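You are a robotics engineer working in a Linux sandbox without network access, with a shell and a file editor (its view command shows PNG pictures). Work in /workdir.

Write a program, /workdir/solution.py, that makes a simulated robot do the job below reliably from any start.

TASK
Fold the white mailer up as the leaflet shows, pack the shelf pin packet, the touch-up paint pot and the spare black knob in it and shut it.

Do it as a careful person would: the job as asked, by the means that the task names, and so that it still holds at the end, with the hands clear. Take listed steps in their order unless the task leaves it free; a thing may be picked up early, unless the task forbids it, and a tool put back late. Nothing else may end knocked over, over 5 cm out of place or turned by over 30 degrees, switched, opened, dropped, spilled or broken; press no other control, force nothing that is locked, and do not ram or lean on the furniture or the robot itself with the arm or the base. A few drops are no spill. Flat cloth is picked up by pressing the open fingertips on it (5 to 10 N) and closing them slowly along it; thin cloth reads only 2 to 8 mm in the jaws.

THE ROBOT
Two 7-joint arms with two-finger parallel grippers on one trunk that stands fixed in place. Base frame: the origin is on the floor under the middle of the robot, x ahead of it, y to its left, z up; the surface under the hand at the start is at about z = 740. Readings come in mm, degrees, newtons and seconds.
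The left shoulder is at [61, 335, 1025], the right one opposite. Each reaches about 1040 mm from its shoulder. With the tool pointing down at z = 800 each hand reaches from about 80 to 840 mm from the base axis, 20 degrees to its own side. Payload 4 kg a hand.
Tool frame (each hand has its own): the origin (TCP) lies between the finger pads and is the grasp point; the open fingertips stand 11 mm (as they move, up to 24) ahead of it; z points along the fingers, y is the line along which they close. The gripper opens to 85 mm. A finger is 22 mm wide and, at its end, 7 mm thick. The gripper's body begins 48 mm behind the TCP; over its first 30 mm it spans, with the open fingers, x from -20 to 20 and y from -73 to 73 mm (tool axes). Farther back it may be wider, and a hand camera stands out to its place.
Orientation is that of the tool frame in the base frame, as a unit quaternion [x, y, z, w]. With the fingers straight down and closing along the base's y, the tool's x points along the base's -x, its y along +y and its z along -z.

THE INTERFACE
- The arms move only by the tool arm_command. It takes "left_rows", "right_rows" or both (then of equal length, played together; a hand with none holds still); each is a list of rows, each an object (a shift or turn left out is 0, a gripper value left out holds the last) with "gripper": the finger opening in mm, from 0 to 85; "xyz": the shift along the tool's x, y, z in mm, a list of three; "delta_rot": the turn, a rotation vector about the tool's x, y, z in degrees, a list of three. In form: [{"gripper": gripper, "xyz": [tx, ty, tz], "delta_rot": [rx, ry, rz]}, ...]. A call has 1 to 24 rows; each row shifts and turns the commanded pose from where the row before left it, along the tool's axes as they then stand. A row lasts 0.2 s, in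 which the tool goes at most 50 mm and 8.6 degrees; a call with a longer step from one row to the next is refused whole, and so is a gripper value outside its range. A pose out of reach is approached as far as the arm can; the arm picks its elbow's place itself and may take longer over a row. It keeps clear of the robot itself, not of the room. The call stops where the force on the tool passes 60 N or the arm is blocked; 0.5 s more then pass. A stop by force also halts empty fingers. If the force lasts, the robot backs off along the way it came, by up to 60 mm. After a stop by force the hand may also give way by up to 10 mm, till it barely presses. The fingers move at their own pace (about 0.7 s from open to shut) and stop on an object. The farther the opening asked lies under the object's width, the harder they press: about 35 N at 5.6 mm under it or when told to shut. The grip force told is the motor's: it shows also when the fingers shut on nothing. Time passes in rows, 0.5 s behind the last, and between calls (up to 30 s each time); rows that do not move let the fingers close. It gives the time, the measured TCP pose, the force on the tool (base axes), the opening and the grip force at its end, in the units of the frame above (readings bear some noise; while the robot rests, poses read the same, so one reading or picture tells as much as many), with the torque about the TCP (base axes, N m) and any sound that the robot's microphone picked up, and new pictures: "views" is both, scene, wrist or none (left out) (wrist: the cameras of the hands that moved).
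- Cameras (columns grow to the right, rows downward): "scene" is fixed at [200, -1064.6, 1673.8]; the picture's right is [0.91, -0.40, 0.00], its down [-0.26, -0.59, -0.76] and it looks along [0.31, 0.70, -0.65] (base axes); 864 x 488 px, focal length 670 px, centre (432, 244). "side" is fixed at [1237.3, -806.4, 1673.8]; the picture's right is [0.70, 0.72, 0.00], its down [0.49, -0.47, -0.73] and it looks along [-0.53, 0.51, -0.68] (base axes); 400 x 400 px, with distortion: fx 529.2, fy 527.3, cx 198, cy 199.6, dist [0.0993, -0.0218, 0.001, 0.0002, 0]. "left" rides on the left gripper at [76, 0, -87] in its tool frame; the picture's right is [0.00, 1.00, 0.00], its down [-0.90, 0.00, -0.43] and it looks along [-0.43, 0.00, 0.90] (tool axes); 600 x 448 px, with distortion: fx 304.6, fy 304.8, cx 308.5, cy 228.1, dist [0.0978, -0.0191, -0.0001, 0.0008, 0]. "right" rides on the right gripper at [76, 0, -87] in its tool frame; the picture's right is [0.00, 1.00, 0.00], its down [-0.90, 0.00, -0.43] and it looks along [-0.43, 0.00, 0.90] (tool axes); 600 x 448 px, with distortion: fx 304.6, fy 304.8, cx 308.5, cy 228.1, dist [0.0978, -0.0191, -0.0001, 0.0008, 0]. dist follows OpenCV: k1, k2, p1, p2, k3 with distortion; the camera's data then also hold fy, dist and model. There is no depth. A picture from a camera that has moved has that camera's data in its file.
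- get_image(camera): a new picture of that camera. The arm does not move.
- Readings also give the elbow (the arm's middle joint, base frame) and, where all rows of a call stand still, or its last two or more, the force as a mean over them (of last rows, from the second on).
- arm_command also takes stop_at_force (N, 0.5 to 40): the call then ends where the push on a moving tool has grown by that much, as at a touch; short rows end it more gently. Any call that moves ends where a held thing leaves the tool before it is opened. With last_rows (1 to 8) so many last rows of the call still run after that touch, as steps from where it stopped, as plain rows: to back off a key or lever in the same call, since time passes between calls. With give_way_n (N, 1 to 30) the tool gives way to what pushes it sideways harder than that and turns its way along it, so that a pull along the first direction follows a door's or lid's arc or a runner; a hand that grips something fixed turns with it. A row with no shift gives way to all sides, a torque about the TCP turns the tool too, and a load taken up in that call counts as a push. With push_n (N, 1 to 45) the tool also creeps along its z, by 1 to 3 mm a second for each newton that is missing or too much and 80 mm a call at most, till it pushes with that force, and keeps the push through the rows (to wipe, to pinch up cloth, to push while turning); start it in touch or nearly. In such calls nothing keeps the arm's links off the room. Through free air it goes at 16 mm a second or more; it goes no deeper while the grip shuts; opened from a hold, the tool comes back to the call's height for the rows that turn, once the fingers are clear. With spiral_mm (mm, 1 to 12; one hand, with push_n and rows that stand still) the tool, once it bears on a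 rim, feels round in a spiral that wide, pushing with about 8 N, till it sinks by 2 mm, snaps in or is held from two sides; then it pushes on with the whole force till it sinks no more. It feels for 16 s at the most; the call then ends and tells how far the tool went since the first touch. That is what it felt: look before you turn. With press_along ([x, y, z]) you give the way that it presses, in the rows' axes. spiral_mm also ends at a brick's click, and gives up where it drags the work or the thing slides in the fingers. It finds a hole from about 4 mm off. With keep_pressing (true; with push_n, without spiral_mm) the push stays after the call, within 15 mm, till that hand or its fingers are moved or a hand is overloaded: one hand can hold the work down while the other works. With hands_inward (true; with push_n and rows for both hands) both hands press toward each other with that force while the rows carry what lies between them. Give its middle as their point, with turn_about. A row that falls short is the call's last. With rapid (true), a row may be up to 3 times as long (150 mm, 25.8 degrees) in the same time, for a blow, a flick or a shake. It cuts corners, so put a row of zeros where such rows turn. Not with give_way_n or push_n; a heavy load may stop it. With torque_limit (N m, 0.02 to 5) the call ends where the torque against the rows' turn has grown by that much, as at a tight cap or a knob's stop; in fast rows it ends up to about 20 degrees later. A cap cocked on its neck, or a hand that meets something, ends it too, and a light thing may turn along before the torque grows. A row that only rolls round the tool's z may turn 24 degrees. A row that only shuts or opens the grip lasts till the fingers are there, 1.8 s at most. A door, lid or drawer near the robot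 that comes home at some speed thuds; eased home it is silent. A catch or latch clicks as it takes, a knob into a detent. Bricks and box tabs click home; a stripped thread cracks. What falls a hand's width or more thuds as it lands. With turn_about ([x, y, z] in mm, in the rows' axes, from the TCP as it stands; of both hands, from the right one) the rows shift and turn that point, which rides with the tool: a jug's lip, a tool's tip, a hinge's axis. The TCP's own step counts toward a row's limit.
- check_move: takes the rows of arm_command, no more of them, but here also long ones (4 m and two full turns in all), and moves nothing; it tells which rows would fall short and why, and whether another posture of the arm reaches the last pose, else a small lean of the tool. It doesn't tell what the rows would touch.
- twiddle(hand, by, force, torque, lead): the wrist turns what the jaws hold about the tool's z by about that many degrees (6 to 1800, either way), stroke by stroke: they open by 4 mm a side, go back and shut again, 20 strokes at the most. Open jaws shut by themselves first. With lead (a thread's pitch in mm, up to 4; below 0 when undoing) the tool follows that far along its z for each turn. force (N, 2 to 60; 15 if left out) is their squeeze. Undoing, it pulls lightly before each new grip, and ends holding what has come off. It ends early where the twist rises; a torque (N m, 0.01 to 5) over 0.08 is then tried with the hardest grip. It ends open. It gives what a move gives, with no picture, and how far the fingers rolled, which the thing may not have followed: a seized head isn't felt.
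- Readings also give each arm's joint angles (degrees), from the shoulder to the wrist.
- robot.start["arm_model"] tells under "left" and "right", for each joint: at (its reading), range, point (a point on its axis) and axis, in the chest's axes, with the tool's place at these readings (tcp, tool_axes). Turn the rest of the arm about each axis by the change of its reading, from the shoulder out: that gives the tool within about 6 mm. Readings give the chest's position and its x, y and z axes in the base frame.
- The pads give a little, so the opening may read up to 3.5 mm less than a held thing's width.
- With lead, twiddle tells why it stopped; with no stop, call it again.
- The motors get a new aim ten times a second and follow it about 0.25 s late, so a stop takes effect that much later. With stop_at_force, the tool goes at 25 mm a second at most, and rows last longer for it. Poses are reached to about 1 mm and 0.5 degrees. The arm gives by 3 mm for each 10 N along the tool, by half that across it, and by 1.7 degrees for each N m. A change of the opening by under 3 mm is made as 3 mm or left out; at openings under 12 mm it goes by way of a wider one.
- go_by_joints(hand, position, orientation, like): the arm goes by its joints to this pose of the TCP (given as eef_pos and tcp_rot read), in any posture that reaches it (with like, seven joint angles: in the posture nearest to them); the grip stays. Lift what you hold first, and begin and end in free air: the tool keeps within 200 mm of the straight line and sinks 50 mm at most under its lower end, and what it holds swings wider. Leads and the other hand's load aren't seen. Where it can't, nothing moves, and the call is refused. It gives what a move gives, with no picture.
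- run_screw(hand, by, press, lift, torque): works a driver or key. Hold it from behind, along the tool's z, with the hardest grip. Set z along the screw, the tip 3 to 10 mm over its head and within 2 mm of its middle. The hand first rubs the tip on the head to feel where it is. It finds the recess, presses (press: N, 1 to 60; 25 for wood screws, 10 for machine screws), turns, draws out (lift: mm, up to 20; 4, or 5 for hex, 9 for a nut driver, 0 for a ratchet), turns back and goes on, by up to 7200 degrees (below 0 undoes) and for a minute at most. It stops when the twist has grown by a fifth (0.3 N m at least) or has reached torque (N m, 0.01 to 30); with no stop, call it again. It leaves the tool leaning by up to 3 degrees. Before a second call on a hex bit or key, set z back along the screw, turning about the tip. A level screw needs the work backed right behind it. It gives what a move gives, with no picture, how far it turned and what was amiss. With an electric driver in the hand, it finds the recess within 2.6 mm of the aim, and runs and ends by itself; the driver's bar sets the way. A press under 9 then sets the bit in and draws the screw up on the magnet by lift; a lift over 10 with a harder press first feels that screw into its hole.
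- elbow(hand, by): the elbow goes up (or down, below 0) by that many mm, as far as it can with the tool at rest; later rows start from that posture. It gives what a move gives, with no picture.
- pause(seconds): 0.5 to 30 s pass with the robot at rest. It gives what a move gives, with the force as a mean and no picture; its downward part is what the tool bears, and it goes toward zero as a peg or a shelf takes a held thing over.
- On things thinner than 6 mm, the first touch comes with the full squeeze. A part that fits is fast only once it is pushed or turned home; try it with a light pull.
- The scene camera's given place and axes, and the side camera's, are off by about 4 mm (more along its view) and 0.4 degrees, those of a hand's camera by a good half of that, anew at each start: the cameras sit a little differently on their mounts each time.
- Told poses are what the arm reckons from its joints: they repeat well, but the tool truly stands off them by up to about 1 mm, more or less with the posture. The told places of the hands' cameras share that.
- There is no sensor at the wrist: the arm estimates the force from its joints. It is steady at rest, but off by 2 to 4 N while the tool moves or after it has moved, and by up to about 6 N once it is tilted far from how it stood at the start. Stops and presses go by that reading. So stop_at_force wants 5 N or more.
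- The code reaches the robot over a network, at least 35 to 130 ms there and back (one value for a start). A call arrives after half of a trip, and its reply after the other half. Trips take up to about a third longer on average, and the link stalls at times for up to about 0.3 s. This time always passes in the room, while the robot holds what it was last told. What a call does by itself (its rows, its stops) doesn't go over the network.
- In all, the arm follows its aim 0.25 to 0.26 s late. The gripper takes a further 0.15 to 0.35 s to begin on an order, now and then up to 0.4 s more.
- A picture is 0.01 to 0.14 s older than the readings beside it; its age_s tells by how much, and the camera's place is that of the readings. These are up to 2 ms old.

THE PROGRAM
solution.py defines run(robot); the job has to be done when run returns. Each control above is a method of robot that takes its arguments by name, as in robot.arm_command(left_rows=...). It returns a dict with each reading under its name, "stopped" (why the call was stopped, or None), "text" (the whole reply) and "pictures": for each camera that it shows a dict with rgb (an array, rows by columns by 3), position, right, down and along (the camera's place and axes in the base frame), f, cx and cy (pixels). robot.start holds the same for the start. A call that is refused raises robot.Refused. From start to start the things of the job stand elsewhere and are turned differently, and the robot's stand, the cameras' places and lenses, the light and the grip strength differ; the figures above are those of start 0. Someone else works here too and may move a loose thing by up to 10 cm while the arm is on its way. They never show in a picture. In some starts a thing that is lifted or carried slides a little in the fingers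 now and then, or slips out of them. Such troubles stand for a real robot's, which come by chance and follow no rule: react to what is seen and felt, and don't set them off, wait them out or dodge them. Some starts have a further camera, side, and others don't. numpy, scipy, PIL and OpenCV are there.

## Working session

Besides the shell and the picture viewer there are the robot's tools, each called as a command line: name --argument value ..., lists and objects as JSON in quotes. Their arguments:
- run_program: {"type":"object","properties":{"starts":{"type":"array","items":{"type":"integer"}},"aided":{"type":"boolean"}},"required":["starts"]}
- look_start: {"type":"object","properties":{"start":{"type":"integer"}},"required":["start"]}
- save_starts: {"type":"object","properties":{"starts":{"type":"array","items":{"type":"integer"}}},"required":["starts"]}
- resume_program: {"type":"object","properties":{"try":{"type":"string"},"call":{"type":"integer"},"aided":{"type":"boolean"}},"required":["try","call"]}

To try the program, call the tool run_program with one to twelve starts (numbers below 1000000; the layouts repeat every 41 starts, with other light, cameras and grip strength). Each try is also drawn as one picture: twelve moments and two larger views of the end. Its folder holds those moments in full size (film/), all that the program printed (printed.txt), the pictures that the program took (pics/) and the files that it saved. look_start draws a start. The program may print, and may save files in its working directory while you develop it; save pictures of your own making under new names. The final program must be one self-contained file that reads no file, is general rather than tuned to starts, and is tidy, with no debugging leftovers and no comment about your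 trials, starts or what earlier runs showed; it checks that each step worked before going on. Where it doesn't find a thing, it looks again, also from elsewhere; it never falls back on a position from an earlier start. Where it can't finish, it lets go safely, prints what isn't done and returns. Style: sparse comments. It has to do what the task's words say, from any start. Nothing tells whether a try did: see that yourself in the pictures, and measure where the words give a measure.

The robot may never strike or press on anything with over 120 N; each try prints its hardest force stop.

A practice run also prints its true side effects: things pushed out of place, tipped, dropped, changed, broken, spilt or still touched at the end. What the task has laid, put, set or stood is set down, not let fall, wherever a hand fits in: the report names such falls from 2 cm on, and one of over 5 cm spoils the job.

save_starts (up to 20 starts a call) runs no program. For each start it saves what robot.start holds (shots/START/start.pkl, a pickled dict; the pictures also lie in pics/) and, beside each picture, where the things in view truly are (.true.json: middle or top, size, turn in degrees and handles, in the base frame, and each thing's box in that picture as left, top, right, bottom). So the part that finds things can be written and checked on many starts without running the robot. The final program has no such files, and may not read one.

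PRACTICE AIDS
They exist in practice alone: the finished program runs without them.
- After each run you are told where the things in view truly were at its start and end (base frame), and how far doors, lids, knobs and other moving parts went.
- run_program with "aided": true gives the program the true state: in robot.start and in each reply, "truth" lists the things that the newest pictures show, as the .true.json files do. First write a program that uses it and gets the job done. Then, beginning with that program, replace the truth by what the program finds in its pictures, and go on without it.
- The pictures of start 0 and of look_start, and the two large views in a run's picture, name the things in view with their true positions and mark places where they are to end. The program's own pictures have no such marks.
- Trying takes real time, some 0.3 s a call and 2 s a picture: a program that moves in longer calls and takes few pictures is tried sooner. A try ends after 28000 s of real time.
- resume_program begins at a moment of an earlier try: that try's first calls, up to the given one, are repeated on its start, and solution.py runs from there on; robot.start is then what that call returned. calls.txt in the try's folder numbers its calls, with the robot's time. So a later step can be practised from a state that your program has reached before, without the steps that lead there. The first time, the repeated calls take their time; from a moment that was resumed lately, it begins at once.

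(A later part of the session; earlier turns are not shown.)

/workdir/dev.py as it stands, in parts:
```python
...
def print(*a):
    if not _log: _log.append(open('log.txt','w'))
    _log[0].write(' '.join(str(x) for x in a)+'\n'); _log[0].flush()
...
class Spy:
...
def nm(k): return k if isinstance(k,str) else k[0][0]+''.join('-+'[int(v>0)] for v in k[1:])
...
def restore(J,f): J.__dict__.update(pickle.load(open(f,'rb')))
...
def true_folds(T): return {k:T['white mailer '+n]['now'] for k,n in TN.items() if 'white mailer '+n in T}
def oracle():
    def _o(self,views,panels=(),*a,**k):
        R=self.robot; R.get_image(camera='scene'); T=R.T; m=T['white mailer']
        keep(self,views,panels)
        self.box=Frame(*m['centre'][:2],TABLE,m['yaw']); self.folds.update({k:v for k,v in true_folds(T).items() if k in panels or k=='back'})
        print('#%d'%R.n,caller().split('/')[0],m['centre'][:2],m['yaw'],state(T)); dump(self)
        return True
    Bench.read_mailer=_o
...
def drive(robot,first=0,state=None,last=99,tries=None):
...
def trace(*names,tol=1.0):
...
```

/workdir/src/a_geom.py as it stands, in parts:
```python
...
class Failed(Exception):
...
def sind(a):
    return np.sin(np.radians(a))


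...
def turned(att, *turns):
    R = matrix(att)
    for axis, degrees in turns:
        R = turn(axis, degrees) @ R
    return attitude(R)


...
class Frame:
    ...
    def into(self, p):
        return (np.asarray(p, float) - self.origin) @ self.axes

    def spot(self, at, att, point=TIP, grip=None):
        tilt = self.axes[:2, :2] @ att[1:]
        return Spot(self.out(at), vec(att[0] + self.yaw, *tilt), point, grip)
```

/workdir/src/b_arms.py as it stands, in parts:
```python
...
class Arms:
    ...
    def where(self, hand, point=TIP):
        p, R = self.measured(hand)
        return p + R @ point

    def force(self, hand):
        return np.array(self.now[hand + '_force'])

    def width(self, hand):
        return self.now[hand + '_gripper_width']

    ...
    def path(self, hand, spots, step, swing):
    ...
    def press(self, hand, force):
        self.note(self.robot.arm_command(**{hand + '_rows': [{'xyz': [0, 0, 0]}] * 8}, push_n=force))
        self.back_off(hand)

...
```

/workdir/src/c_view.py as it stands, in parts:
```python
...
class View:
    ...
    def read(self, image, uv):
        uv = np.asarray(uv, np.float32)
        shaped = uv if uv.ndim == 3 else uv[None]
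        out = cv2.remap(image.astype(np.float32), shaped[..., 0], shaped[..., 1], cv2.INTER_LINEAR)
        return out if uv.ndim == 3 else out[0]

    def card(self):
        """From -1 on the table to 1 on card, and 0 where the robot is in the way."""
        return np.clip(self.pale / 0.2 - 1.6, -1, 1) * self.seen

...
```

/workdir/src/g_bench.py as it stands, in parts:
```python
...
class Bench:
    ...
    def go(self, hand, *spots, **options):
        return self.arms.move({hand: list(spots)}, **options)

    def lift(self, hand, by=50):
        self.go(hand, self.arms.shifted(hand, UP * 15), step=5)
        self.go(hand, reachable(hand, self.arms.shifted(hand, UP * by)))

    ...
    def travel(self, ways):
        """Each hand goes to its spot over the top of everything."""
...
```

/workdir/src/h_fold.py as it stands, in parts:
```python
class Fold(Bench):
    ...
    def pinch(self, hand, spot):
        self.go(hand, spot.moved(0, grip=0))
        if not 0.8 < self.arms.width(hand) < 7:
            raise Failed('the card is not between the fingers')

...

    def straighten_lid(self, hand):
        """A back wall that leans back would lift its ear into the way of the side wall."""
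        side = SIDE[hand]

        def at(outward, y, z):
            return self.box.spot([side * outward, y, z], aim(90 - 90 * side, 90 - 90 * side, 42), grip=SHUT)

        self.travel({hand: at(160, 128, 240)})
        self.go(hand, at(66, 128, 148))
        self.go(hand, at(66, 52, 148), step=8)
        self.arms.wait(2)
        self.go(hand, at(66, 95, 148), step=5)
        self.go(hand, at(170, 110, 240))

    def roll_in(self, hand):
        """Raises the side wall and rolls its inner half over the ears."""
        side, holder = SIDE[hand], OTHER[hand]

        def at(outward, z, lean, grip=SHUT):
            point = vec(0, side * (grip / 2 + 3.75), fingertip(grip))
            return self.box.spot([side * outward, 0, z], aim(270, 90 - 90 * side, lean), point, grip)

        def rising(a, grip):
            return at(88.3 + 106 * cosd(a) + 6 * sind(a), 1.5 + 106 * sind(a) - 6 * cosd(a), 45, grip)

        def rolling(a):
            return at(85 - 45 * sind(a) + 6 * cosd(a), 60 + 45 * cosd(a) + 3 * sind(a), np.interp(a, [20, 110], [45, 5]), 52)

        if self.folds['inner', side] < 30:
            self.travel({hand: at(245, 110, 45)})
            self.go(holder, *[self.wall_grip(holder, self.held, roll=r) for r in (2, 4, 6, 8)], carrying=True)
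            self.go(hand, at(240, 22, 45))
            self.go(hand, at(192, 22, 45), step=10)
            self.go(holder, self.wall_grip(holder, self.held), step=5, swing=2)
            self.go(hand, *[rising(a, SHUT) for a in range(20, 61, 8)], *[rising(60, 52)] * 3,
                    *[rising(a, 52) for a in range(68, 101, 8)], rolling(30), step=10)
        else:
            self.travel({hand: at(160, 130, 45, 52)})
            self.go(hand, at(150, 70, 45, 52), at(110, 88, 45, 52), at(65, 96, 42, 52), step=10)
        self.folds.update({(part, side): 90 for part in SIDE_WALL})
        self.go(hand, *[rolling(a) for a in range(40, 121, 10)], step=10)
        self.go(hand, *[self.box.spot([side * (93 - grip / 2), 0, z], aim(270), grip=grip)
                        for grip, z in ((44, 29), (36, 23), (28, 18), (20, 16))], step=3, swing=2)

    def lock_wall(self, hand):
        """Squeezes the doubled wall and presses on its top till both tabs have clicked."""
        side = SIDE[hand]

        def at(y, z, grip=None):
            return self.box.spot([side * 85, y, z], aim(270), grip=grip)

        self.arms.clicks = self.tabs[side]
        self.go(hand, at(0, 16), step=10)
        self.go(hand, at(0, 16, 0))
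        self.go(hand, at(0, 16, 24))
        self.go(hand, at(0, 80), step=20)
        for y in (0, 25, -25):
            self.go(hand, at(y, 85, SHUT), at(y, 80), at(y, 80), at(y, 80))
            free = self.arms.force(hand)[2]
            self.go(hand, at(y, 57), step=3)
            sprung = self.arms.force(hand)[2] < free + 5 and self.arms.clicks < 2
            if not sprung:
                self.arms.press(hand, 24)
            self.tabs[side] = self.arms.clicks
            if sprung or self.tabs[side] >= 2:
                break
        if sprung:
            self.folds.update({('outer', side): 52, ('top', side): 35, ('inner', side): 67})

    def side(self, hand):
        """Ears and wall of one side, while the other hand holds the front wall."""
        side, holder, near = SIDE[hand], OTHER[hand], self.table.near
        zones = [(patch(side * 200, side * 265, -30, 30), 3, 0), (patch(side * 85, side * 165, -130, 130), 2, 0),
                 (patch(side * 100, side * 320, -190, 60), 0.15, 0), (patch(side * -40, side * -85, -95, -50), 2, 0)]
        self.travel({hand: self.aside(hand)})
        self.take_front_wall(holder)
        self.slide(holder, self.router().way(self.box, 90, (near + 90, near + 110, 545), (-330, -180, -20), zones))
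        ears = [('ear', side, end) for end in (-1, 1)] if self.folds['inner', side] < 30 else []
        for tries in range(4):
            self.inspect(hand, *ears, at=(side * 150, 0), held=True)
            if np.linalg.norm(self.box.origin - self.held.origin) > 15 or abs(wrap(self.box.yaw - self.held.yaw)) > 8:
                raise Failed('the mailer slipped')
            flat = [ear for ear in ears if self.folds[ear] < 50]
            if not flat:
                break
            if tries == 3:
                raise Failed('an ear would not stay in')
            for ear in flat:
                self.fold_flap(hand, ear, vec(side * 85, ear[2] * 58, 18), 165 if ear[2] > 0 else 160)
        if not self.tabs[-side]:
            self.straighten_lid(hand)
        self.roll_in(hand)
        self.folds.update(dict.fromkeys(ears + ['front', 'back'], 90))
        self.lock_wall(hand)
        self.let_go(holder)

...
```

```bash
cd /workdir && ./L | grep -v lag | cut -c1-110
```

```text
  S#9 221 pt [ 43.2 -57.4  35.6] F [ 3. -3. -1.] box [ 0. -1.  6.] 0 3 i-=0
  S#11 221 pt [ 44.5 -57.3  40.2] F [ 4. -5.  0.] box [ 0. -1. 12.] 0 5 i-=0
  S#13 221 pt [ 45.3 -56.6  43.8] F [ 2. -3. -1.] box [ 0.  0. 17.] 0 7 i-=0
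  S#15 221 pt [ 47.4 -57.4  46.8] F [ 1. -4. -1.] box [ 1. -1. 22.] 0 8 t-=0 i-=0
  S#17 222 pt [-240.4    0.2   21.4] F [-1. -2. -2.] box [ 1. -1. 22.] 0 8 t-=0 i-=0
  S#19 223 pt [-191.8    0.7   21.8] F [-1. -4. -3.] box [ 1. -1. 22.] 0 8 o-=1 t-=0 i-=0
  S#21 224 pt [ 41.3 -57.7  32.4] F [ 3. -3.  0.] box [-1. -1.  3.] 0 1 o-=14 t-=8 i-=7
  S#23 225 pt [-190.4   -0.2   32.6] F [-0. -1. -3.] box [-1. -1.  3.] 0 1 o-=18 t-=8 i-=7
  S#25 225 pt [-184.9    0.4   46. ] F [-1. -2. -2.] box [-2. -1.  3.] 0 1 o-=24 t-=8 i-=7
  S#27 225 pt [-177.8    0.1   58.9] F [-1. -3. -2.] box [-1. -1.  3.] 0 1 o-=31 t-=8 i-=7
  S#29 225 pt [-168.9    0.5   70.6] F [-0. -2. -2.] box [-1. -1.  3.] 0 1 o-=39 t-=7 i-=6
  S#31 225 pt [-158.6    0.3   81. ] F [-3. -2. -2.] box [-1. -1.  3.] 0 1 o-=46 t-=7 i-=6
  S#33 225 pt [-146.9    0.6   90.8] F [-2. -2. -2.] box [-1. -0.  3.] 0 1 o-=54 t-=7 i-=6
  S#35 225 pt [-147.     0.1   90.4] F [-2. -3. -3.] box [-1. -1.  3.] 0 1 o-=55 t-=6 i-=5
  S#37 225 pt [-147.     0.1   90.4] F [-2. -2. -3.] box [-1. -1.  3.] 0 1 o-=55 t-=6 i-=5
  S#39 225 pt [-147.     0.2   90.5] F [-2. -2. -3.] box [-1. -1.  3.] 0 1 o-=55 t-=6 i-=5
  S#41 225 pt [-134.1    0.2   97.4] F [-2. -1. -1.] box [-1. -0.  3.] 0 1 o-=63 t-=6 i-=5
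  S#43 225 pt [-122.6    0.1  103.1] F [-5. -1. -2.] box [ 2. -1.  3.] -1 1 o-=65 t-=6 i-=5
  S#45 225 pt [-109.5   -0.2  106.9] F [-6. -2. -1.] box [ 4. -1.  2.] -1 1 o-=64 t-=6 i-=6
  S#47 225 pt [-95.1  -0.3 107.7] F [-8.  0. -1.] box [ 3. -2.  4.] -1 1 o-=64 t-=6 i-=6
  S#49 225 pt [-76.9  -0.5 107.4] F [-2. -1. -1.] box [ 0. -2.  3.] 0 1 o-=80 t-=7 i-=6
  S#51 225 pt [-68.9  -0.2 101.4] F [-3. -0. -2.] box [ 0. -1.  3.] 0 1 o-=90 t-=13 i-=11
  S#53 231 pt [-61.7  -0.5  97. ] F [-3. -1. -2.] box [ 0. -1.  3.] 0 1 o-=90 t-=24 i-=13
  S#55 231 pt [-55.5  -0.2  92. ] F [-4. -1.  0.] box [ 0. -1.  3.] 0 1 o-=90 t-=35 i-=13
  S#57 231 pt [-50.   -0.2  85.9] F [-3. -0.  0.] box [0. 0. 3.] 0 1 o-=90 t-=46 i-=13
  S#59 231 pt [-45.4  -0.4  79.5] F [-1.  1. -0.] box [0. 0. 3.] 0 1 o-=90 t-=57 i-=12
  S#61 231 pt [-42.5   0.3  72.1] F [-1. -2.  0.] box [0. 0. 3.] 0 1 o-=90 t-=70 i-=11
  S#63 231 pt [-41.   -0.3  64.2] F [-2. -3. -0.] box [-1. -0.  3.] 0 1 o-=90 t-=80 i-=10
  S#65 231 pt [-40.8  -0.6  56.5] F [-1.  0.  1.] box [-1. -1.  3.] 0 1 o-=90 t-=90 i-=9
  S#67 231 pt [-41.3  -0.9  48.2] F [ 0. -0.  1.] box [-1. -1.  3.] 0 1 o-=90 t-=99 i-=11
  S#69 231 pt [-43.5  -0.9  41. ] F [ 0. -1.  2.] box [0. 0. 2.] 0 1 o-=90 t-=99 i-=20
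  S#71 232 pt [-71.2  -0.5  30.1] F [ 1. -1.  2.] box [-1. -1.  2.] 0 1 o-=90 t-=99 i-=31
  S#73 232 pt [-75.2  -0.4  23.6] F [ 0. -2.  2.] box [-1. -0.  3.] 0 1 o-=90 t-=99 i-=45
  S#75 232 pt [-79.1   0.4  19.1] F [ 2. -1.  3.] box [-1. -0.  2.] 0  o-=90 t-=99 i-=59
  S#77 232 pt [-80.   -0.7  18.6] F [ 3. -1.  6.] box [-2. -1.  2.] 0  o-=89 t-=96 i-=65
```

```bash
cd /workdir && python - <<'E'
p='src/h_fold.py'; s=open(p).read()
a=s.index("    def straighten_lid(self, hand):"); b=s.index("    def roll_in(")
s=s[:a]+'''    def set_lid(self, hand):
        """Leaning back, the lid lifts its ear into the side wall's way; leaning forward, it puts its wing there."""
        side = SIDE[hand]

        def at(back=0, bend=0, grip=None):
            att = turned(aim(90 - 90 * side, 90 - 90 * side, 45), (UP, side * bend), (EX, -6))
            return self.box.spot([side * (100 + back), 65 + 23 * sind(bend), 122 + back], att, TIP, grip)

        self.travel({hand: at(100, grip=80)})
        self.go(hand, at(40))
        self.go(hand, at(), step=12)
        self.pinch(hand, at())
        self.go(hand, at(bend=16), at(bend=16), swing=4)
        self.go(hand, at(bend=10, grip=30))
        self.go(hand, at(45, 10), at(100), step=15)

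'''+s[b:]
s=s.replace("""        if not self.tabs[-side]:
            self.straighten_lid(hand)
""","""        self.set_lid(hand)
""")
a=s.index("            self.go(hand, *[rising(a, SHUT)"); b=s.index("    def lock_wall(")
s=s[:a]+'''            self.ease(hand, *[rising(a, SHUT) for a in range(20, 61, 8)], *[rising(60, 52)] * 3,
                      *[rising(a, 52) for a in range(68, 101, 8)], *[rolling(a) for a in range(30, 61, 10)])
        else:
            self.travel({hand: at(170, 130, 45, 52)})
            self.ease(hand, at(160, 77, 45, 52), at(62, 80, 42, 52))
        self.ease(hand, *[rolling(a) for a in range(70, 121, 10)])
        self.ease(hand, *[self.box.spot([side * (93 - grip / 2), 0, z], aim(270), grip=grip)
                          for grip, z in ((44, 29), (36, 23), (28, 18), (20, 16))], step=3, swing=2)
        self.folds.update({(part, side): 90 for part in SIDE_WALL})

'''+s[b:]
open(p,'w').write(s)
p='src/g_bench.py'; s=open(p).read()
s=s.replace("    def lift(self",'''    def ease(self, hand, *spots, step=5, swing=8):
        """A move that should meet no more than the spring of the card."""
        if self.go(hand, *spots, step=step, swing=swing, stop_at_force=22):
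            raise Failed('the card is caught')

    def lift(self''')
open(p,'w').write(s)
E
cat > solution.py <<'E'
import sys; sys.path.insert(0,'/workdir'); import dev,glob,pickle
def run(robot):
    dev.oracle(); R=dev.Spy(robot); J=dev.Job(R); dev.trace('back','lid',('outer',-1),('wing',-1),tol=2)
    dev.resume(J,'068')
    try: J.set_lid('right'); J.roll_in('right'); J.lock_wall('right')
    except Exception as e: dev.print(e)
E
cat >> dev.py <<'E'
def resume(J,run):
    import os,re
    start=re.search(r'start\d+',os.getcwd()); t=J.robot.start['time']
    for d in glob.glob(f'/workdir/runs/{run}_'+(start[0] if start else '*')):
        for l in open(d+'/calls.txt'):
            n,tt=l.split()[:2]; f=d+'/state_%03d.pkl'%int(n)
            if abs(float(tt)-t)<0.3 and os.path.exists(f): restore(J,f); J.robot.n=int(n); return
    raise Exception('no state '+os.getcwd())
E
```

```text
(no output)
```

resume_program --try "068_start7" --call 121 --aided true

```text
start 7: the program ran to its end; ended at 396 s after 61 calls; force stops 0; side effects: spares box front is still touched; spares box left inner is still touched; picture: runs/070_start7/film.png
truly, at the start (base frame, mm): white mailer middle [517.0, -157.0, 741.0], turned -66.0 degrees; shelf pin packet middle [599.0, 99.0, 750.0], turned -136.0 degrees; white mailer inside top [521.0, -156.0, 743.0], turned -66.0 degrees; touch-up paint pot middle [482.0, 98.0, 755.0], turned -117.0 degrees; spare black knob middle [714.0, 56.0, 752.0], turned -31.0 degrees; white mailer right wall top middle [578.0, -295.0, 741.0], turned to 0.0 degrees (shut 90.0, open 0.0); white mailer right inner wall middle [591.0, -325.0, 741.0], turned to 0.0 degrees (shut 90.0, open 0.0); white mailer right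 outer wall middle [565.0, -265.0, 741.0], turned to -0.0 degrees (shut 90.0, open 0.0); white mailer right front ear middle [484.0, -292.0, 741.0], turned to -0.0 degrees (shut 90.0, open 0.0); white mailer right back ear middle [639.0, -224.0, 741.0], turned to 0.0 degrees (shut 90.0, open 0.0); white mailer front wall middle [439.0, -192.0, 741.0], turned to 0.0 degrees (shut 90.0, open 0.0); white mailer left inner wall middle [444.0, 10.0, 741.0], turned to 0.0 degrees (shut 90.0, open 0.0); white mailer left back ear middle [551.0, -23.0, 741.0], turned to 0.0 degrees (shut 90.0, open 0.0); white mailer left wall top middle [457.0, -19.0, 741.0], turned to 0.0 degrees (shut 90.0, open 0.0); white mailer back wall middle [596.0, -123.0, 741.0], turned to -0.0 degrees (shut 90.0, open 0.0); white mailer left lid wing middle [635.0, 2.0, 741.0], turned to 0.0 degrees (shut 90.0, open 0.0)
truly, at the end (base frame, mm): white mailer middle [504.0, -164.0, 742.0], turned 90.0 degrees; shelf pin packet middle [599.0, 99.0, 750.0], turned -136.0 degrees; white mailer inside top [500.0, -164.0, 743.0], turned 90.0 degrees; touch-up paint pot middle [482.0, 98.0, 755.0], turned -117.0 degrees; spare black knob middle [714.0, 56.0, 752.0], turned -31.0 degrees; white mailer left inner wall middle [504.0, -272.0, 807.0], turned to 42.4 degrees (shut 90.0, open 0.0); white mailer right front ear middle [570.0, -56.0, 770.0], turned to -20.6 degrees (shut 90.0, open 0.0); white mailer front wall middle [561.0, -164.0, 771.0], turned to 89.6 degrees (shut 90.0, open 0.0); white mailer left front ear middle [536.0, -249.0, 770.0], turned to 89.0 degrees (shut 90.0, open 0.0); white mailer left wall top middle [504.0, -295.0, 785.0], turned to 55.7 degrees (shut 90.0, open 0.0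); white mailer left outer wall middle [504.0, -274.0, 762.0], turned to 42.6 degrees (shut 90.0, open 0.0); white mailer left back ear middle [469.0, -247.0, 773.0], turned to 94.2 degrees (shut 90.0, open 0.0); white mailer right outer wall middle [504.0, -46.0, 742.0], turned to 0.6 degrees (shut 90.0, open 0.0); white mailer left lid wing middle [433.0, -262.0, 855.0], turned to -2.8 degrees (shut 90.0, open 0.0); white mailer right wall top middle [505.0, -13.0, 742.0], turned to 1.1 degrees (shut 90.0, open 0.0); white mailer lid middle [434.0, -164.0, 855.0], turned to 1.6 degrees (shut 90.0, open 0.0)
truly, parts that move: white mailer right wall top turns from 90 (shut) to 0 (open) degrees: 0 at the start, -0.3 to 1.9 on the way, 1.1 at the end; white mailer right inner wall turns from 90 (shut) to 0 (open) degrees: 0 at the start, 0 to 1.5 on the way, 1.5 at the end; white mailer right outer wall turns from 90 (shut) to 0 (open) degrees: -0 at the start, -0.5 to 4.3 on the way, 0.6 at the end; white mailer right front ear turns from 90 (shut) to 0 (open) degrees: -0 at the start, -41.2 to 0.1 on the way, -20.6 at the end; white mailer right back ear turns from 90 (shut) to 0 (open) degrees: 0 at the start, -65.6 to 0.3 on the way, -36 at the end; white mailer front wall turns from 90 (shut) to 0 (open) degrees: 0 at the start, 0 to 150 on the way, 89.6 at the end; white mailer left inner wall turns from 90 (shut) to 0 (open) degrees: 0 at the start, 0 to 76.9 on the way, 42.4 at the end; white mailer left back ear turns from 90 (shut) to 0 (open) degrees: 0 at the start, -65.6 to 159.1 on the way, 94.2 at the end
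```

```bash
cd /workdir && ./L | cut -c1-130
```

```text
   T#123 travel 40 t327 bw=85 fw=90 Lbe=94 Lfe=94 lid=4 Rbe=-36 Rfe=-21 l1N r3N
   T#125 set_lid 200 t328  l1N r3N
   T#129 pinch 148 t332 lid=-1 l1N r2N
   T#131 set_lid 203 t334 Llidwing=-16 l1N r2N
   T#133 set_lid 204 t336 Llidwing=-3 l2N r1N
   T#141 roll_in 224 t346 fw=87 Row=4 l2N r3N
   T#145 roll_in 226 t349 fw=90 Liw=7 Low=14 Lwt=8 Row=1 l2N r1N
   T#149 ease 21 t361 Liw=12 Low=90 Lwt=46 lid=2 l3N r2N
   T#161 lock_wall 248 t373 Lbe=88 Lfe=89 Liw=44 Low=55 Lwt=58 l1N r1N
   T#163 lock_wall 250 t374 Low=42 l2N r2N
   T#165 lock_wall 252 t376 Liw=55 Low=33 Lwt=70 l2N r10N
   T#168 back_off 146 t380 Liw=42 Low=43 Lwt=55 l2N r2N
   T#170 lock_wall 250 t382 bw=82 Liw=45 Lwt=58 l1N r2N
   T#172 lock_wall 252 t384 Liw=55 Low=32 Lwt=70 l2N r12N
   T#175 back_off 146 t388 Lbe=92 Liw=42 Low=43 Lwt=55 l2N r1N
   T#179 lock_wall 252 t392 Liw=55 Low=32 Lwt=70 l1N r10N
   T#182 back_off 146 t396 Liw=42 Low=43 Lwt=56 l1N r2N
```

```bash
cd /workdir && cat > solution.py <<'E'
import sys; sys.path.insert(0,'/workdir'); import dev,glob,pickle
from dev import *
from dev import print
def run(robot):
    dev.oracle(); R=dev.Spy(robot); self=J=dev.Job(R); hand='right'; side=-1
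    dev.resume(J,'068')
    def s(tag):
        R.get_image(camera='scene'); R.get_image(camera='right'); f=true_folds(R.T); B=J.box
        print(tag,B.into(J.arms.where(hand)),'w%.1f'%J.arms.width(hand),(J.arms.force(hand)@B.axes).round(),'box',B.into(R.T['white mailer']['centre']),*[f'{nm(k)}={f[k]:.0f}' for k in ('back','front',('outer',-1),('top',-1),('inner',-1),('ear',-1,1),('ear',-1,-1))])
    def at(y, z, grip=None): return self.box.spot([side * 85, y, z], aim(270), grip=grip)
    try:
        J.set_lid('right'); J.roll_in('right'); s('rolled')
        self.go(hand, at(0, 16), step=10); s('in')
        self.go(hand, at(0, 16, 0)); s('squeezed')
        self.go(hand, at(0, 10), step=2); s('down')
        self.go(hand, at(0, 10, 14)); s('14')
        self.go(hand, at(0, 10, 24)); s('24')
    except Exception as e: dev.print(e)
E
```

```text
(no output)
```

resume_program --try "068_start7" --call 121 --aided true

```text
start 7: the program ran to its end; ended at 374 s after 34 calls; force stops 0; side effects: spares box front is still touched; spares box left inner is still touched; picture: runs/071_start7/film.png
truly, at the start (base frame, mm): white mailer middle [517.0, -157.0, 741.0], turned -66.0 degrees; shelf pin packet middle [599.0, 99.0, 750.0], turned -136.0 degrees; white mailer inside top [521.0, -156.0, 743.0], turned -66.0 degrees; touch-up paint pot middle [482.0, 98.0, 755.0], turned -117.0 degrees; spare black knob middle [714.0, 56.0, 752.0], turned -31.0 degrees; white mailer right wall top middle [578.0, -295.0, 741.0], turned to 0.0 degrees (shut 90.0, open 0.0); white mailer right inner wall middle [591.0, -325.0, 741.0], turned to 0.0 degrees (shut 90.0, open 0.0); white mailer right outer wall middle [565.0, -265.0, 741.0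], turned to -0.0 degrees (shut 90.0, open 0.0); white mailer right front ear middle [484.0, -292.0, 741.0], turned to -0.0 degrees (shut 90.0, open 0.0); white mailer right back ear middle [639.0, -224.0, 741.0], turned to 0.0 degrees (shut 90.0, open 0.0); white mailer front wall middle [439.0, -192.0, 741.0], turned to 0.0 degrees (shut 90.0, open 0.0); white mailer left inner wall middle [444.0, 10.0, 741.0], turned to 0.0 degrees (shut 90.0, open 0.0); white mailer left back ear middle [551.0, -23.0, 741.0], turned to 0.0 degrees (shut 90.0, open 0.0); white mailer left wall top middle [457.0, -19.0, 741.0], turned to 0.0 degrees (shut 90.0, open 0.0); white mailer back wall middle [596.0, -123.0, 741.0], turned to -0.0 degrees (shut 90.0, open 0.0); white mailer left lid wing middle [635.0, 2.0, 741.0], turned to 0.0 degrees (shut 90.0, open 0.0)
truly, at the end (base frame, mm): white mailer middle [504.0, -164.0, 742.0], turned 90.0 degrees; white mailer inside top [500.0, -164.0, 743.0], turned 90.0 degrees; spare black knob middle [714.0, 56.0, 752.0], turned -31.0 degrees; white mailer left inner wall middle [504.0, -238.0, 774.0], turned to 80.3 degrees (shut 90.0, open 0.0); white mailer left outer wall middle [504.0, -253.0, 771.0], turned to 88.7 degrees (shut 90.0, open 0.0); white mailer left wall top middle [504.0, -250.0, 801.0], turned to 82.9 degrees (shut 90.0, open 0.0); white mailer left front ear middle [536.0, -249.0, 770.0], turned to 89.4 degrees (shut 90.0, open 0.0); white mailer left back ear middle [471.0, -249.0, 771.0], turned to 89.4 degrees (shut 90.0, open 0.0); white mailer right front ear middle [570.0, -56.0, 770.0], turned to -20.6 degrees (shut 90.0, open 0.0); white mailer front wall middle [561.0, -164.0, 771.0], turned to 89.7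 degrees (shut 90.0, open 0.0); white mailer right outer wall middle [505.0, -46.0, 743.0], turned to 0.7 degrees (shut 90.0, open 0.0); white mailer left lid wing middle [441.0, -263.0, 856.0], turned to -3.0 degrees (shut 90.0, open 0.0); white mailer back wall middle [446.0, -164.0, 771.0], turned to 86.0 degrees (shut 90.0, open 0.0); white mailer lid middle [442.0, -164.0, 856.0], turned to 1.8 degrees (shut 90.0, open 0.0); white mailer right back ear middle [431.0, -59.0, 769.0], turned to -36.2 degrees (shut 90.0, open 0.0); white mailer right lid wing middle [442.0, -65.0, 857.0], turned to 0.2 degrees (shut 90.0, open 0.0)
truly, parts that move: white mailer right wall top turns from 90 (shut) to 0 (open) degrees: 0 at the start, 0 to 1.9 on the way, 1.2 at the end; white mailer right inner wall turns from 90 (shut) to 0 (open) degrees: 0 at the start, 0 to 1.5 on the way, 1.3 at the end; white mailer right outer wall turns from 90 (shut) to 0 (open) degrees: -0 at the start, -0 to 4.4 on the way, 0.7 at the end; white mailer right front ear turns from 90 (shut) to 0 (open) degrees: -0 at the start, -20.6 to -0 on the way, -20.6 at the end; white mailer right back ear turns from 90 (shut) to 0 (open) degrees: 0 at the start, -36.5 to 0 on the way, -36.2 at the end; white mailer front wall turns from 90 (shut) to 0 (open) degrees: 0 at the start, 0 to 90.2 on the way, 89.7 at the end; white mailer left inner wall turns from 90 (shut) to 0 (open) degrees: 0 at the start, 0 to 88 on the way, 80.3 at the end; white mailer left back ear turns from 90 (shut) to 0 (open) degrees: 0 at the start, 0 to 94.3 on the way, 89.4 at the end
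```

```bash
cd /workdir && ./L | cut -c1-150; ./M -c 3 -s 0.7 'runs/071_start7/pics/*_right.png'
```

```text
rolled [-79.7  -0.5  18.6] w23.6 [6. 1. 8.] box [-1.  1.  1.] back=86 front=90 o-=89 t-=97 i-=64 e-+=90 e--=89
in [-80.8  -0.6  18.5] w23.6 [7. 0. 8.] box [-2.  1.  1.] back=86 front=90 o-=89 t-=97 i-=64 e-+=90 e--=89
squeezed [-81.5  -0.8  18.8] w22.4 [6. 1. 8.] box [-2.  1.  1.] back=86 front=90 o-=89 t-=92 i-=70 e-+=89 e--=89
down [-81.6  -0.8  18.8] w22.0 [ 5.  4. 20.] box [-2.  1.  1.] back=86 front=90 o-=89 t-=92 i-=71 e-+=89 e--=89
   lag #150  right [0.8 4.1 9.7] 2 [-23  54 -54 103  53  52 -55]
14 [-80.9  -0.8  19.7] w18.0 [-0.  0.  2.] box [0. 0. 2.] back=86 front=90 o-=89 t-=80 i-=88 e-+=89 e--=89
   lag #153  right [0.8 4.2 8.6] 2 [-22  54 -53 103  53  52 -56]
24 [-80.8  -0.8  18.6] w24.4 [ 1. -0.  2.] box [-0.  1.  2.] back=86 front=90 o-=89 t-=83 i-=80 e-+=89 e--=89
6 (1260, 626)
```

View /workdir/tmp/m.png

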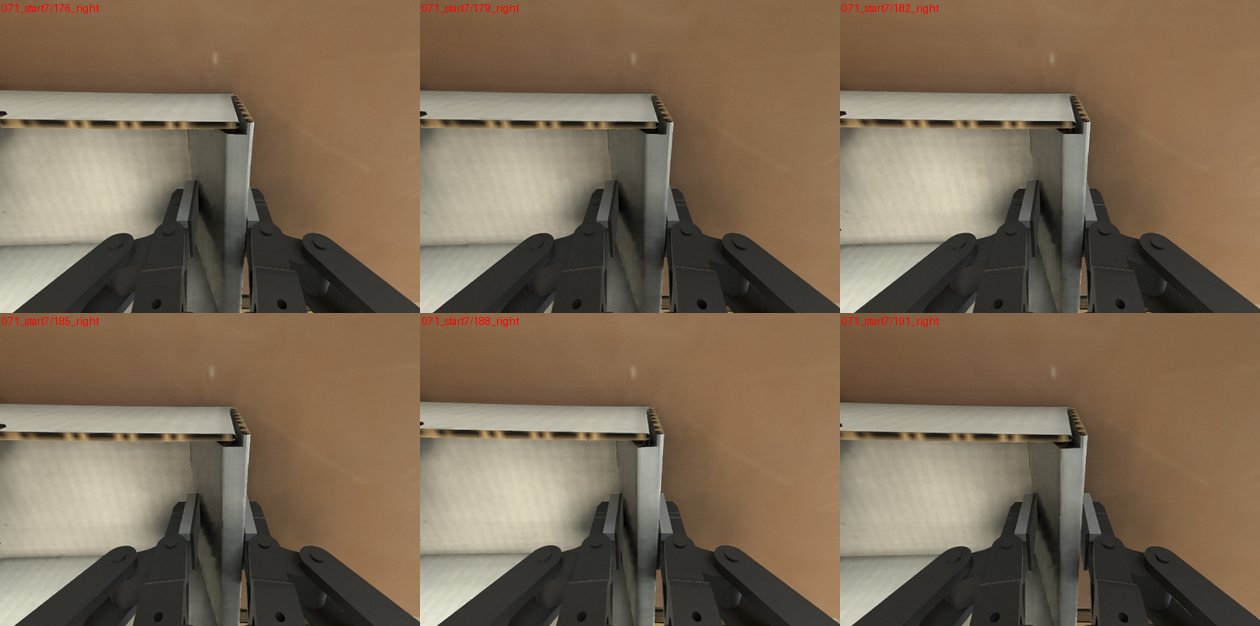

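```bash
cd /workdir && python - <<'E'
p='src/h_fold.py'; s=open(p).read()
s=s.replace("for grip, z in ((44, 29), (36, 23), (28, 18), (20, 16))]","for grip, z in ((44, 29), (37, 20), (33, 13), (33, 7))]")
open(p,'w').write(s)
p='solution.py'; s=open(p).read()
a=s.index("        self.go(hand, at(0, 16), step=10)"); b=s.index("    except")
s=s[:a]+'''        def at(y, z, grip=None, x=85): return self.box.spot([side * x, y, z], aim(270), grip=grip)
        self.go(hand, at(0, 10, 26, 80), step=1); s('26')
        self.go(hand, at(0, 13, 18, 83), step=1); s('18')
        self.go(hand, at(0, 13, 0, 83)); s('squeezed')
        self.go(hand, at(0, 13, 0, 85)); s('85')
        self.go(hand, at(0, 13, 24)); s('24')
'''+s[b:]
s=s.replace(" R.get_image(camera='right');","")
open(p,'w').write(s)
E
```

```text
(no output)
```

resume_program --try "068_start7" --call 121 --aided true

```text
start 7: the program ran to its end; ended at 375 s after 28 calls; force stops 0; side effects: spares box front is still touched; picture: runs/072_start7/film.png
truly, at the start (base frame, mm): white mailer middle [517.0, -157.0, 741.0], turned -66.0 degrees; shelf pin packet middle [599.0, 99.0, 750.0], turned -136.0 degrees; white mailer inside top [521.0, -156.0, 743.0], turned -66.0 degrees; touch-up paint pot middle [482.0, 98.0, 755.0], turned -117.0 degrees; spare black knob middle [714.0, 56.0, 752.0], turned -31.0 degrees; white mailer right wall top middle [578.0, -295.0, 741.0], turned to 0.0 degrees (shut 90.0, open 0.0); white mailer right inner wall middle [591.0, -325.0, 741.0], turned to 0.0 degrees (shut 90.0, open 0.0); white mailer right outer wall middle [565.0, -265.0, 741.0], turned to -0.0 degrees (shut 90.0, open 0.0); white mailer right front ear middle [484.0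, -292.0, 741.0], turned to -0.0 degrees (shut 90.0, open 0.0); white mailer right back ear middle [639.0, -224.0, 741.0], turned to 0.0 degrees (shut 90.0, open 0.0); white mailer front wall middle [439.0, -192.0, 741.0], turned to 0.0 degrees (shut 90.0, open 0.0); white mailer left inner wall middle [444.0, 10.0, 741.0], turned to 0.0 degrees (shut 90.0, open 0.0); white mailer left back ear middle [551.0, -23.0, 741.0], turned to 0.0 degrees (shut 90.0, open 0.0); white mailer left wall top middle [457.0, -19.0, 741.0], turned to 0.0 degrees (shut 90.0, open 0.0); white mailer back wall middle [596.0, -123.0, 741.0], turned to -0.0 degrees (shut 90.0, open 0.0); white mailer left lid wing middle [635.0, 2.0, 741.0], turned to 0.0 degrees (shut 90.0, open 0.0)
truly, at the end (base frame, mm): white mailer middle [504.0, -164.0, 742.0], turned 90.0 degrees; white mailer inside top [500.0, -164.0, 744.0], turned 90.0 degrees; spare black knob middle [714.0, 56.0, 752.0], turned -31.0 degrees; white mailer left inner wall middle [504.0, -245.0, 774.0], turned to 101.8 degrees (shut 90.0, open 0.0); white mailer left outer wall middle [504.0, -252.0, 772.0], turned to 89.6 degrees (shut 90.0, open 0.0); white mailer left wall top middle [504.0, -249.0, 802.0], turned to 77.4 degrees (shut 90.0, open 0.0); white mailer left front ear middle [536.0, -249.0, 771.0], turned to 89.5 degrees (shut 90.0, open 0.0); white mailer left back ear middle [471.0, -249.0, 772.0], turned to 89.6 degrees (shut 90.0, open 0.0); white mailer right front ear middle [570.0, -56.0, 769.0], turned to -20.6 degrees (shut 90.0, open 0.0); white mailer front wall middle [561.0, -164.0, 771.0], turned to 89.7 degrees (shut 90.0, open 0.0); white mailer right outer wall middle [505.0, -46.0, 742.0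], turned to 0.9 degrees (shut 90.0, open 0.0); white mailer left lid wing middle [441.0, -262.0, 857.0], turned to -2.6 degrees (shut 90.0, open 0.0); white mailer back wall middle [446.0, -164.0, 772.0], turned to 86.1 degrees (shut 90.0, open 0.0); white mailer lid middle [442.0, -163.0, 856.0], turned to 1.8 degrees (shut 90.0, open 0.0); white mailer right back ear middle [431.0, -59.0, 768.0], turned to -36.2 degrees (shut 90.0, open 0.0); white mailer right lid wing middle [442.0, -64.0, 856.0], turned to 0.2 degrees (shut 90.0, open 0.0)
truly, parts that move: white mailer right wall top turns from 90 (shut) to 0 (open) degrees: 0 at the start, 0 to 1.8 on the way, 1.2 at the end; white mailer right inner wall turns from 90 (shut) to 0 (open) degrees: 0 at the start, 0 to 1.5 on the way, 1.3 at the end; white mailer right outer wall turns from 90 (shut) to 0 (open) degrees: -0 at the start, -0 to 4.2 on the way, 0.9 at the end; white mailer right front ear turns from 90 (shut) to 0 (open) degrees: -0 at the start, -20.6 to -0 on the way, -20.6 at the end; white mailer right back ear turns from 90 (shut) to 0 (open) degrees: 0 at the start, -36.5 to 0 on the way, -36.2 at the end; white mailer front wall turns from 90 (shut) to 0 (open) degrees: 0 at the start, 0 to 90.3 on the way, 89.7 at the end; white mailer left inner wall turns from 90 (shut) to 0 (open) degrees: 0 at the start, 0 to 110.1 on the way, 101.8 at the end; white mailer left back ear turns from 90 (shut) to 0 (open) degrees: 0 at the start, 0 to 94.2 on the way, 89.6 at the end
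```

```bash
cd /workdir && ./L | cut -c1-150
```

```text
rolled [-77.1  -0.8   7.7] w33.6 [2. 1. 3.] box [-0.  1.  2.] back=86 front=90 o-=89 t-=98 i-=60 e-+=91 e--=92
26 [-79.    0.1   9.2] w27.6 [4. 0. 0.] box [-2.  1.  3.] back=86 front=90 o-=89 t-=98 i-=63 e-+=90 e--=89
18 [-82.5  -0.7  12.4] w20.0 [ 4.  0. -1.] box [-2. -0.  3.] back=86 front=90 o-=89 t-=79 i-=89 e-+=89 e--=89
squeezed [-84.5  -0.3  12.7] w9.2 [-1.  1. -1.] box [1. 0. 3.] back=86 front=90 o-=90 t-=70 i-=110 e-+=90 e--=90
85 [-85.3  -0.6  12.7] w9.2 [ 1.  2. -0.] box [0. 0. 3.] back=86 front=90 o-=90 t-=70 i-=110 e-+=90 e--=90
24 [-85.4  -0.8  13. ] w23.6 [0. 1. 1.] box [-0.  1.  2.] back=86 front=90 o-=90 t-=77 i-=102 e-+=90 e--=90
```

```bash
cd /workdir && python - <<'E'
p='src/h_fold.py'; s=open(p).read()
a=s.index("        self.ease(hand, *[rolling(a) for a in range(70, 121, 10)])"); b=s.index("    def side(self")
s=s[:a]+'''        self.ease(hand, *[rolling(a) for a in range(70, 121, 10)])
        self.folds.update({('outer', side): 52, ('top', side): 48, ('inner', side): 55})
        self.ease(hand, self.astride(side, 71, 29, 44), self.astride(side, 74.5, 20, 37), step=3, swing=2)

    def astride(self, side, outward, z, grip=None, y=0):
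        return self.box.spot([side * outward, y, z], aim(270), grip=grip)

    def lock_wall(self, hand):
        """Squeezes the doubled wall till its tabs stand in their slots, and presses on its top till both have clicked."""
        side = SIDE[hand]
        at = partial(self.astride, side)
        self.arms.clicks = self.tabs[side]
        for _ in range(4):
            self.ease(hand, at(76.5, 13, 33), at(76.5, 7), step=2)
            # The tabs ride up over the base, so the fingers rise with them as they close.
            self.go(hand, at(80, 10, 26), at(83, 13, 18), step=1)
            self.go(hand, at(84, 14, 0))
            if self.arms.width(hand) < 12:
                break
        else:
            raise Failed('the tabs did not reach their slots')
        self.go(hand, at(85, 14, 24))
        self.go(hand, at(85, 80), step=20)
        for y in (0, 25, -25):
            self.go(hand, at(85, 85, SHUT, y), *[at(85, 80, y=y)] * 3)
            free = self.arms.force(hand)[2]
            self.go(hand, at(85, 57, y=y), step=3)
            if self.arms.force(hand)[2] > free + 4:
                self.arms.press(hand, 24)
            self.tabs[side] = self.arms.clicks
            if self.tabs[side] >= 2:
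                self.folds.update({(part, side): 90 for part in SIDE_WALL})
                return

'''+s[b:]
open(p,'w').write(s)
E
cat > solution.py <<'E'
import sys; sys.path.insert(0,'/workdir'); import dev
def run(robot):
    dev.oracle(); dev.drive(robot,tries=1)
E
```

```text
(no output)
```

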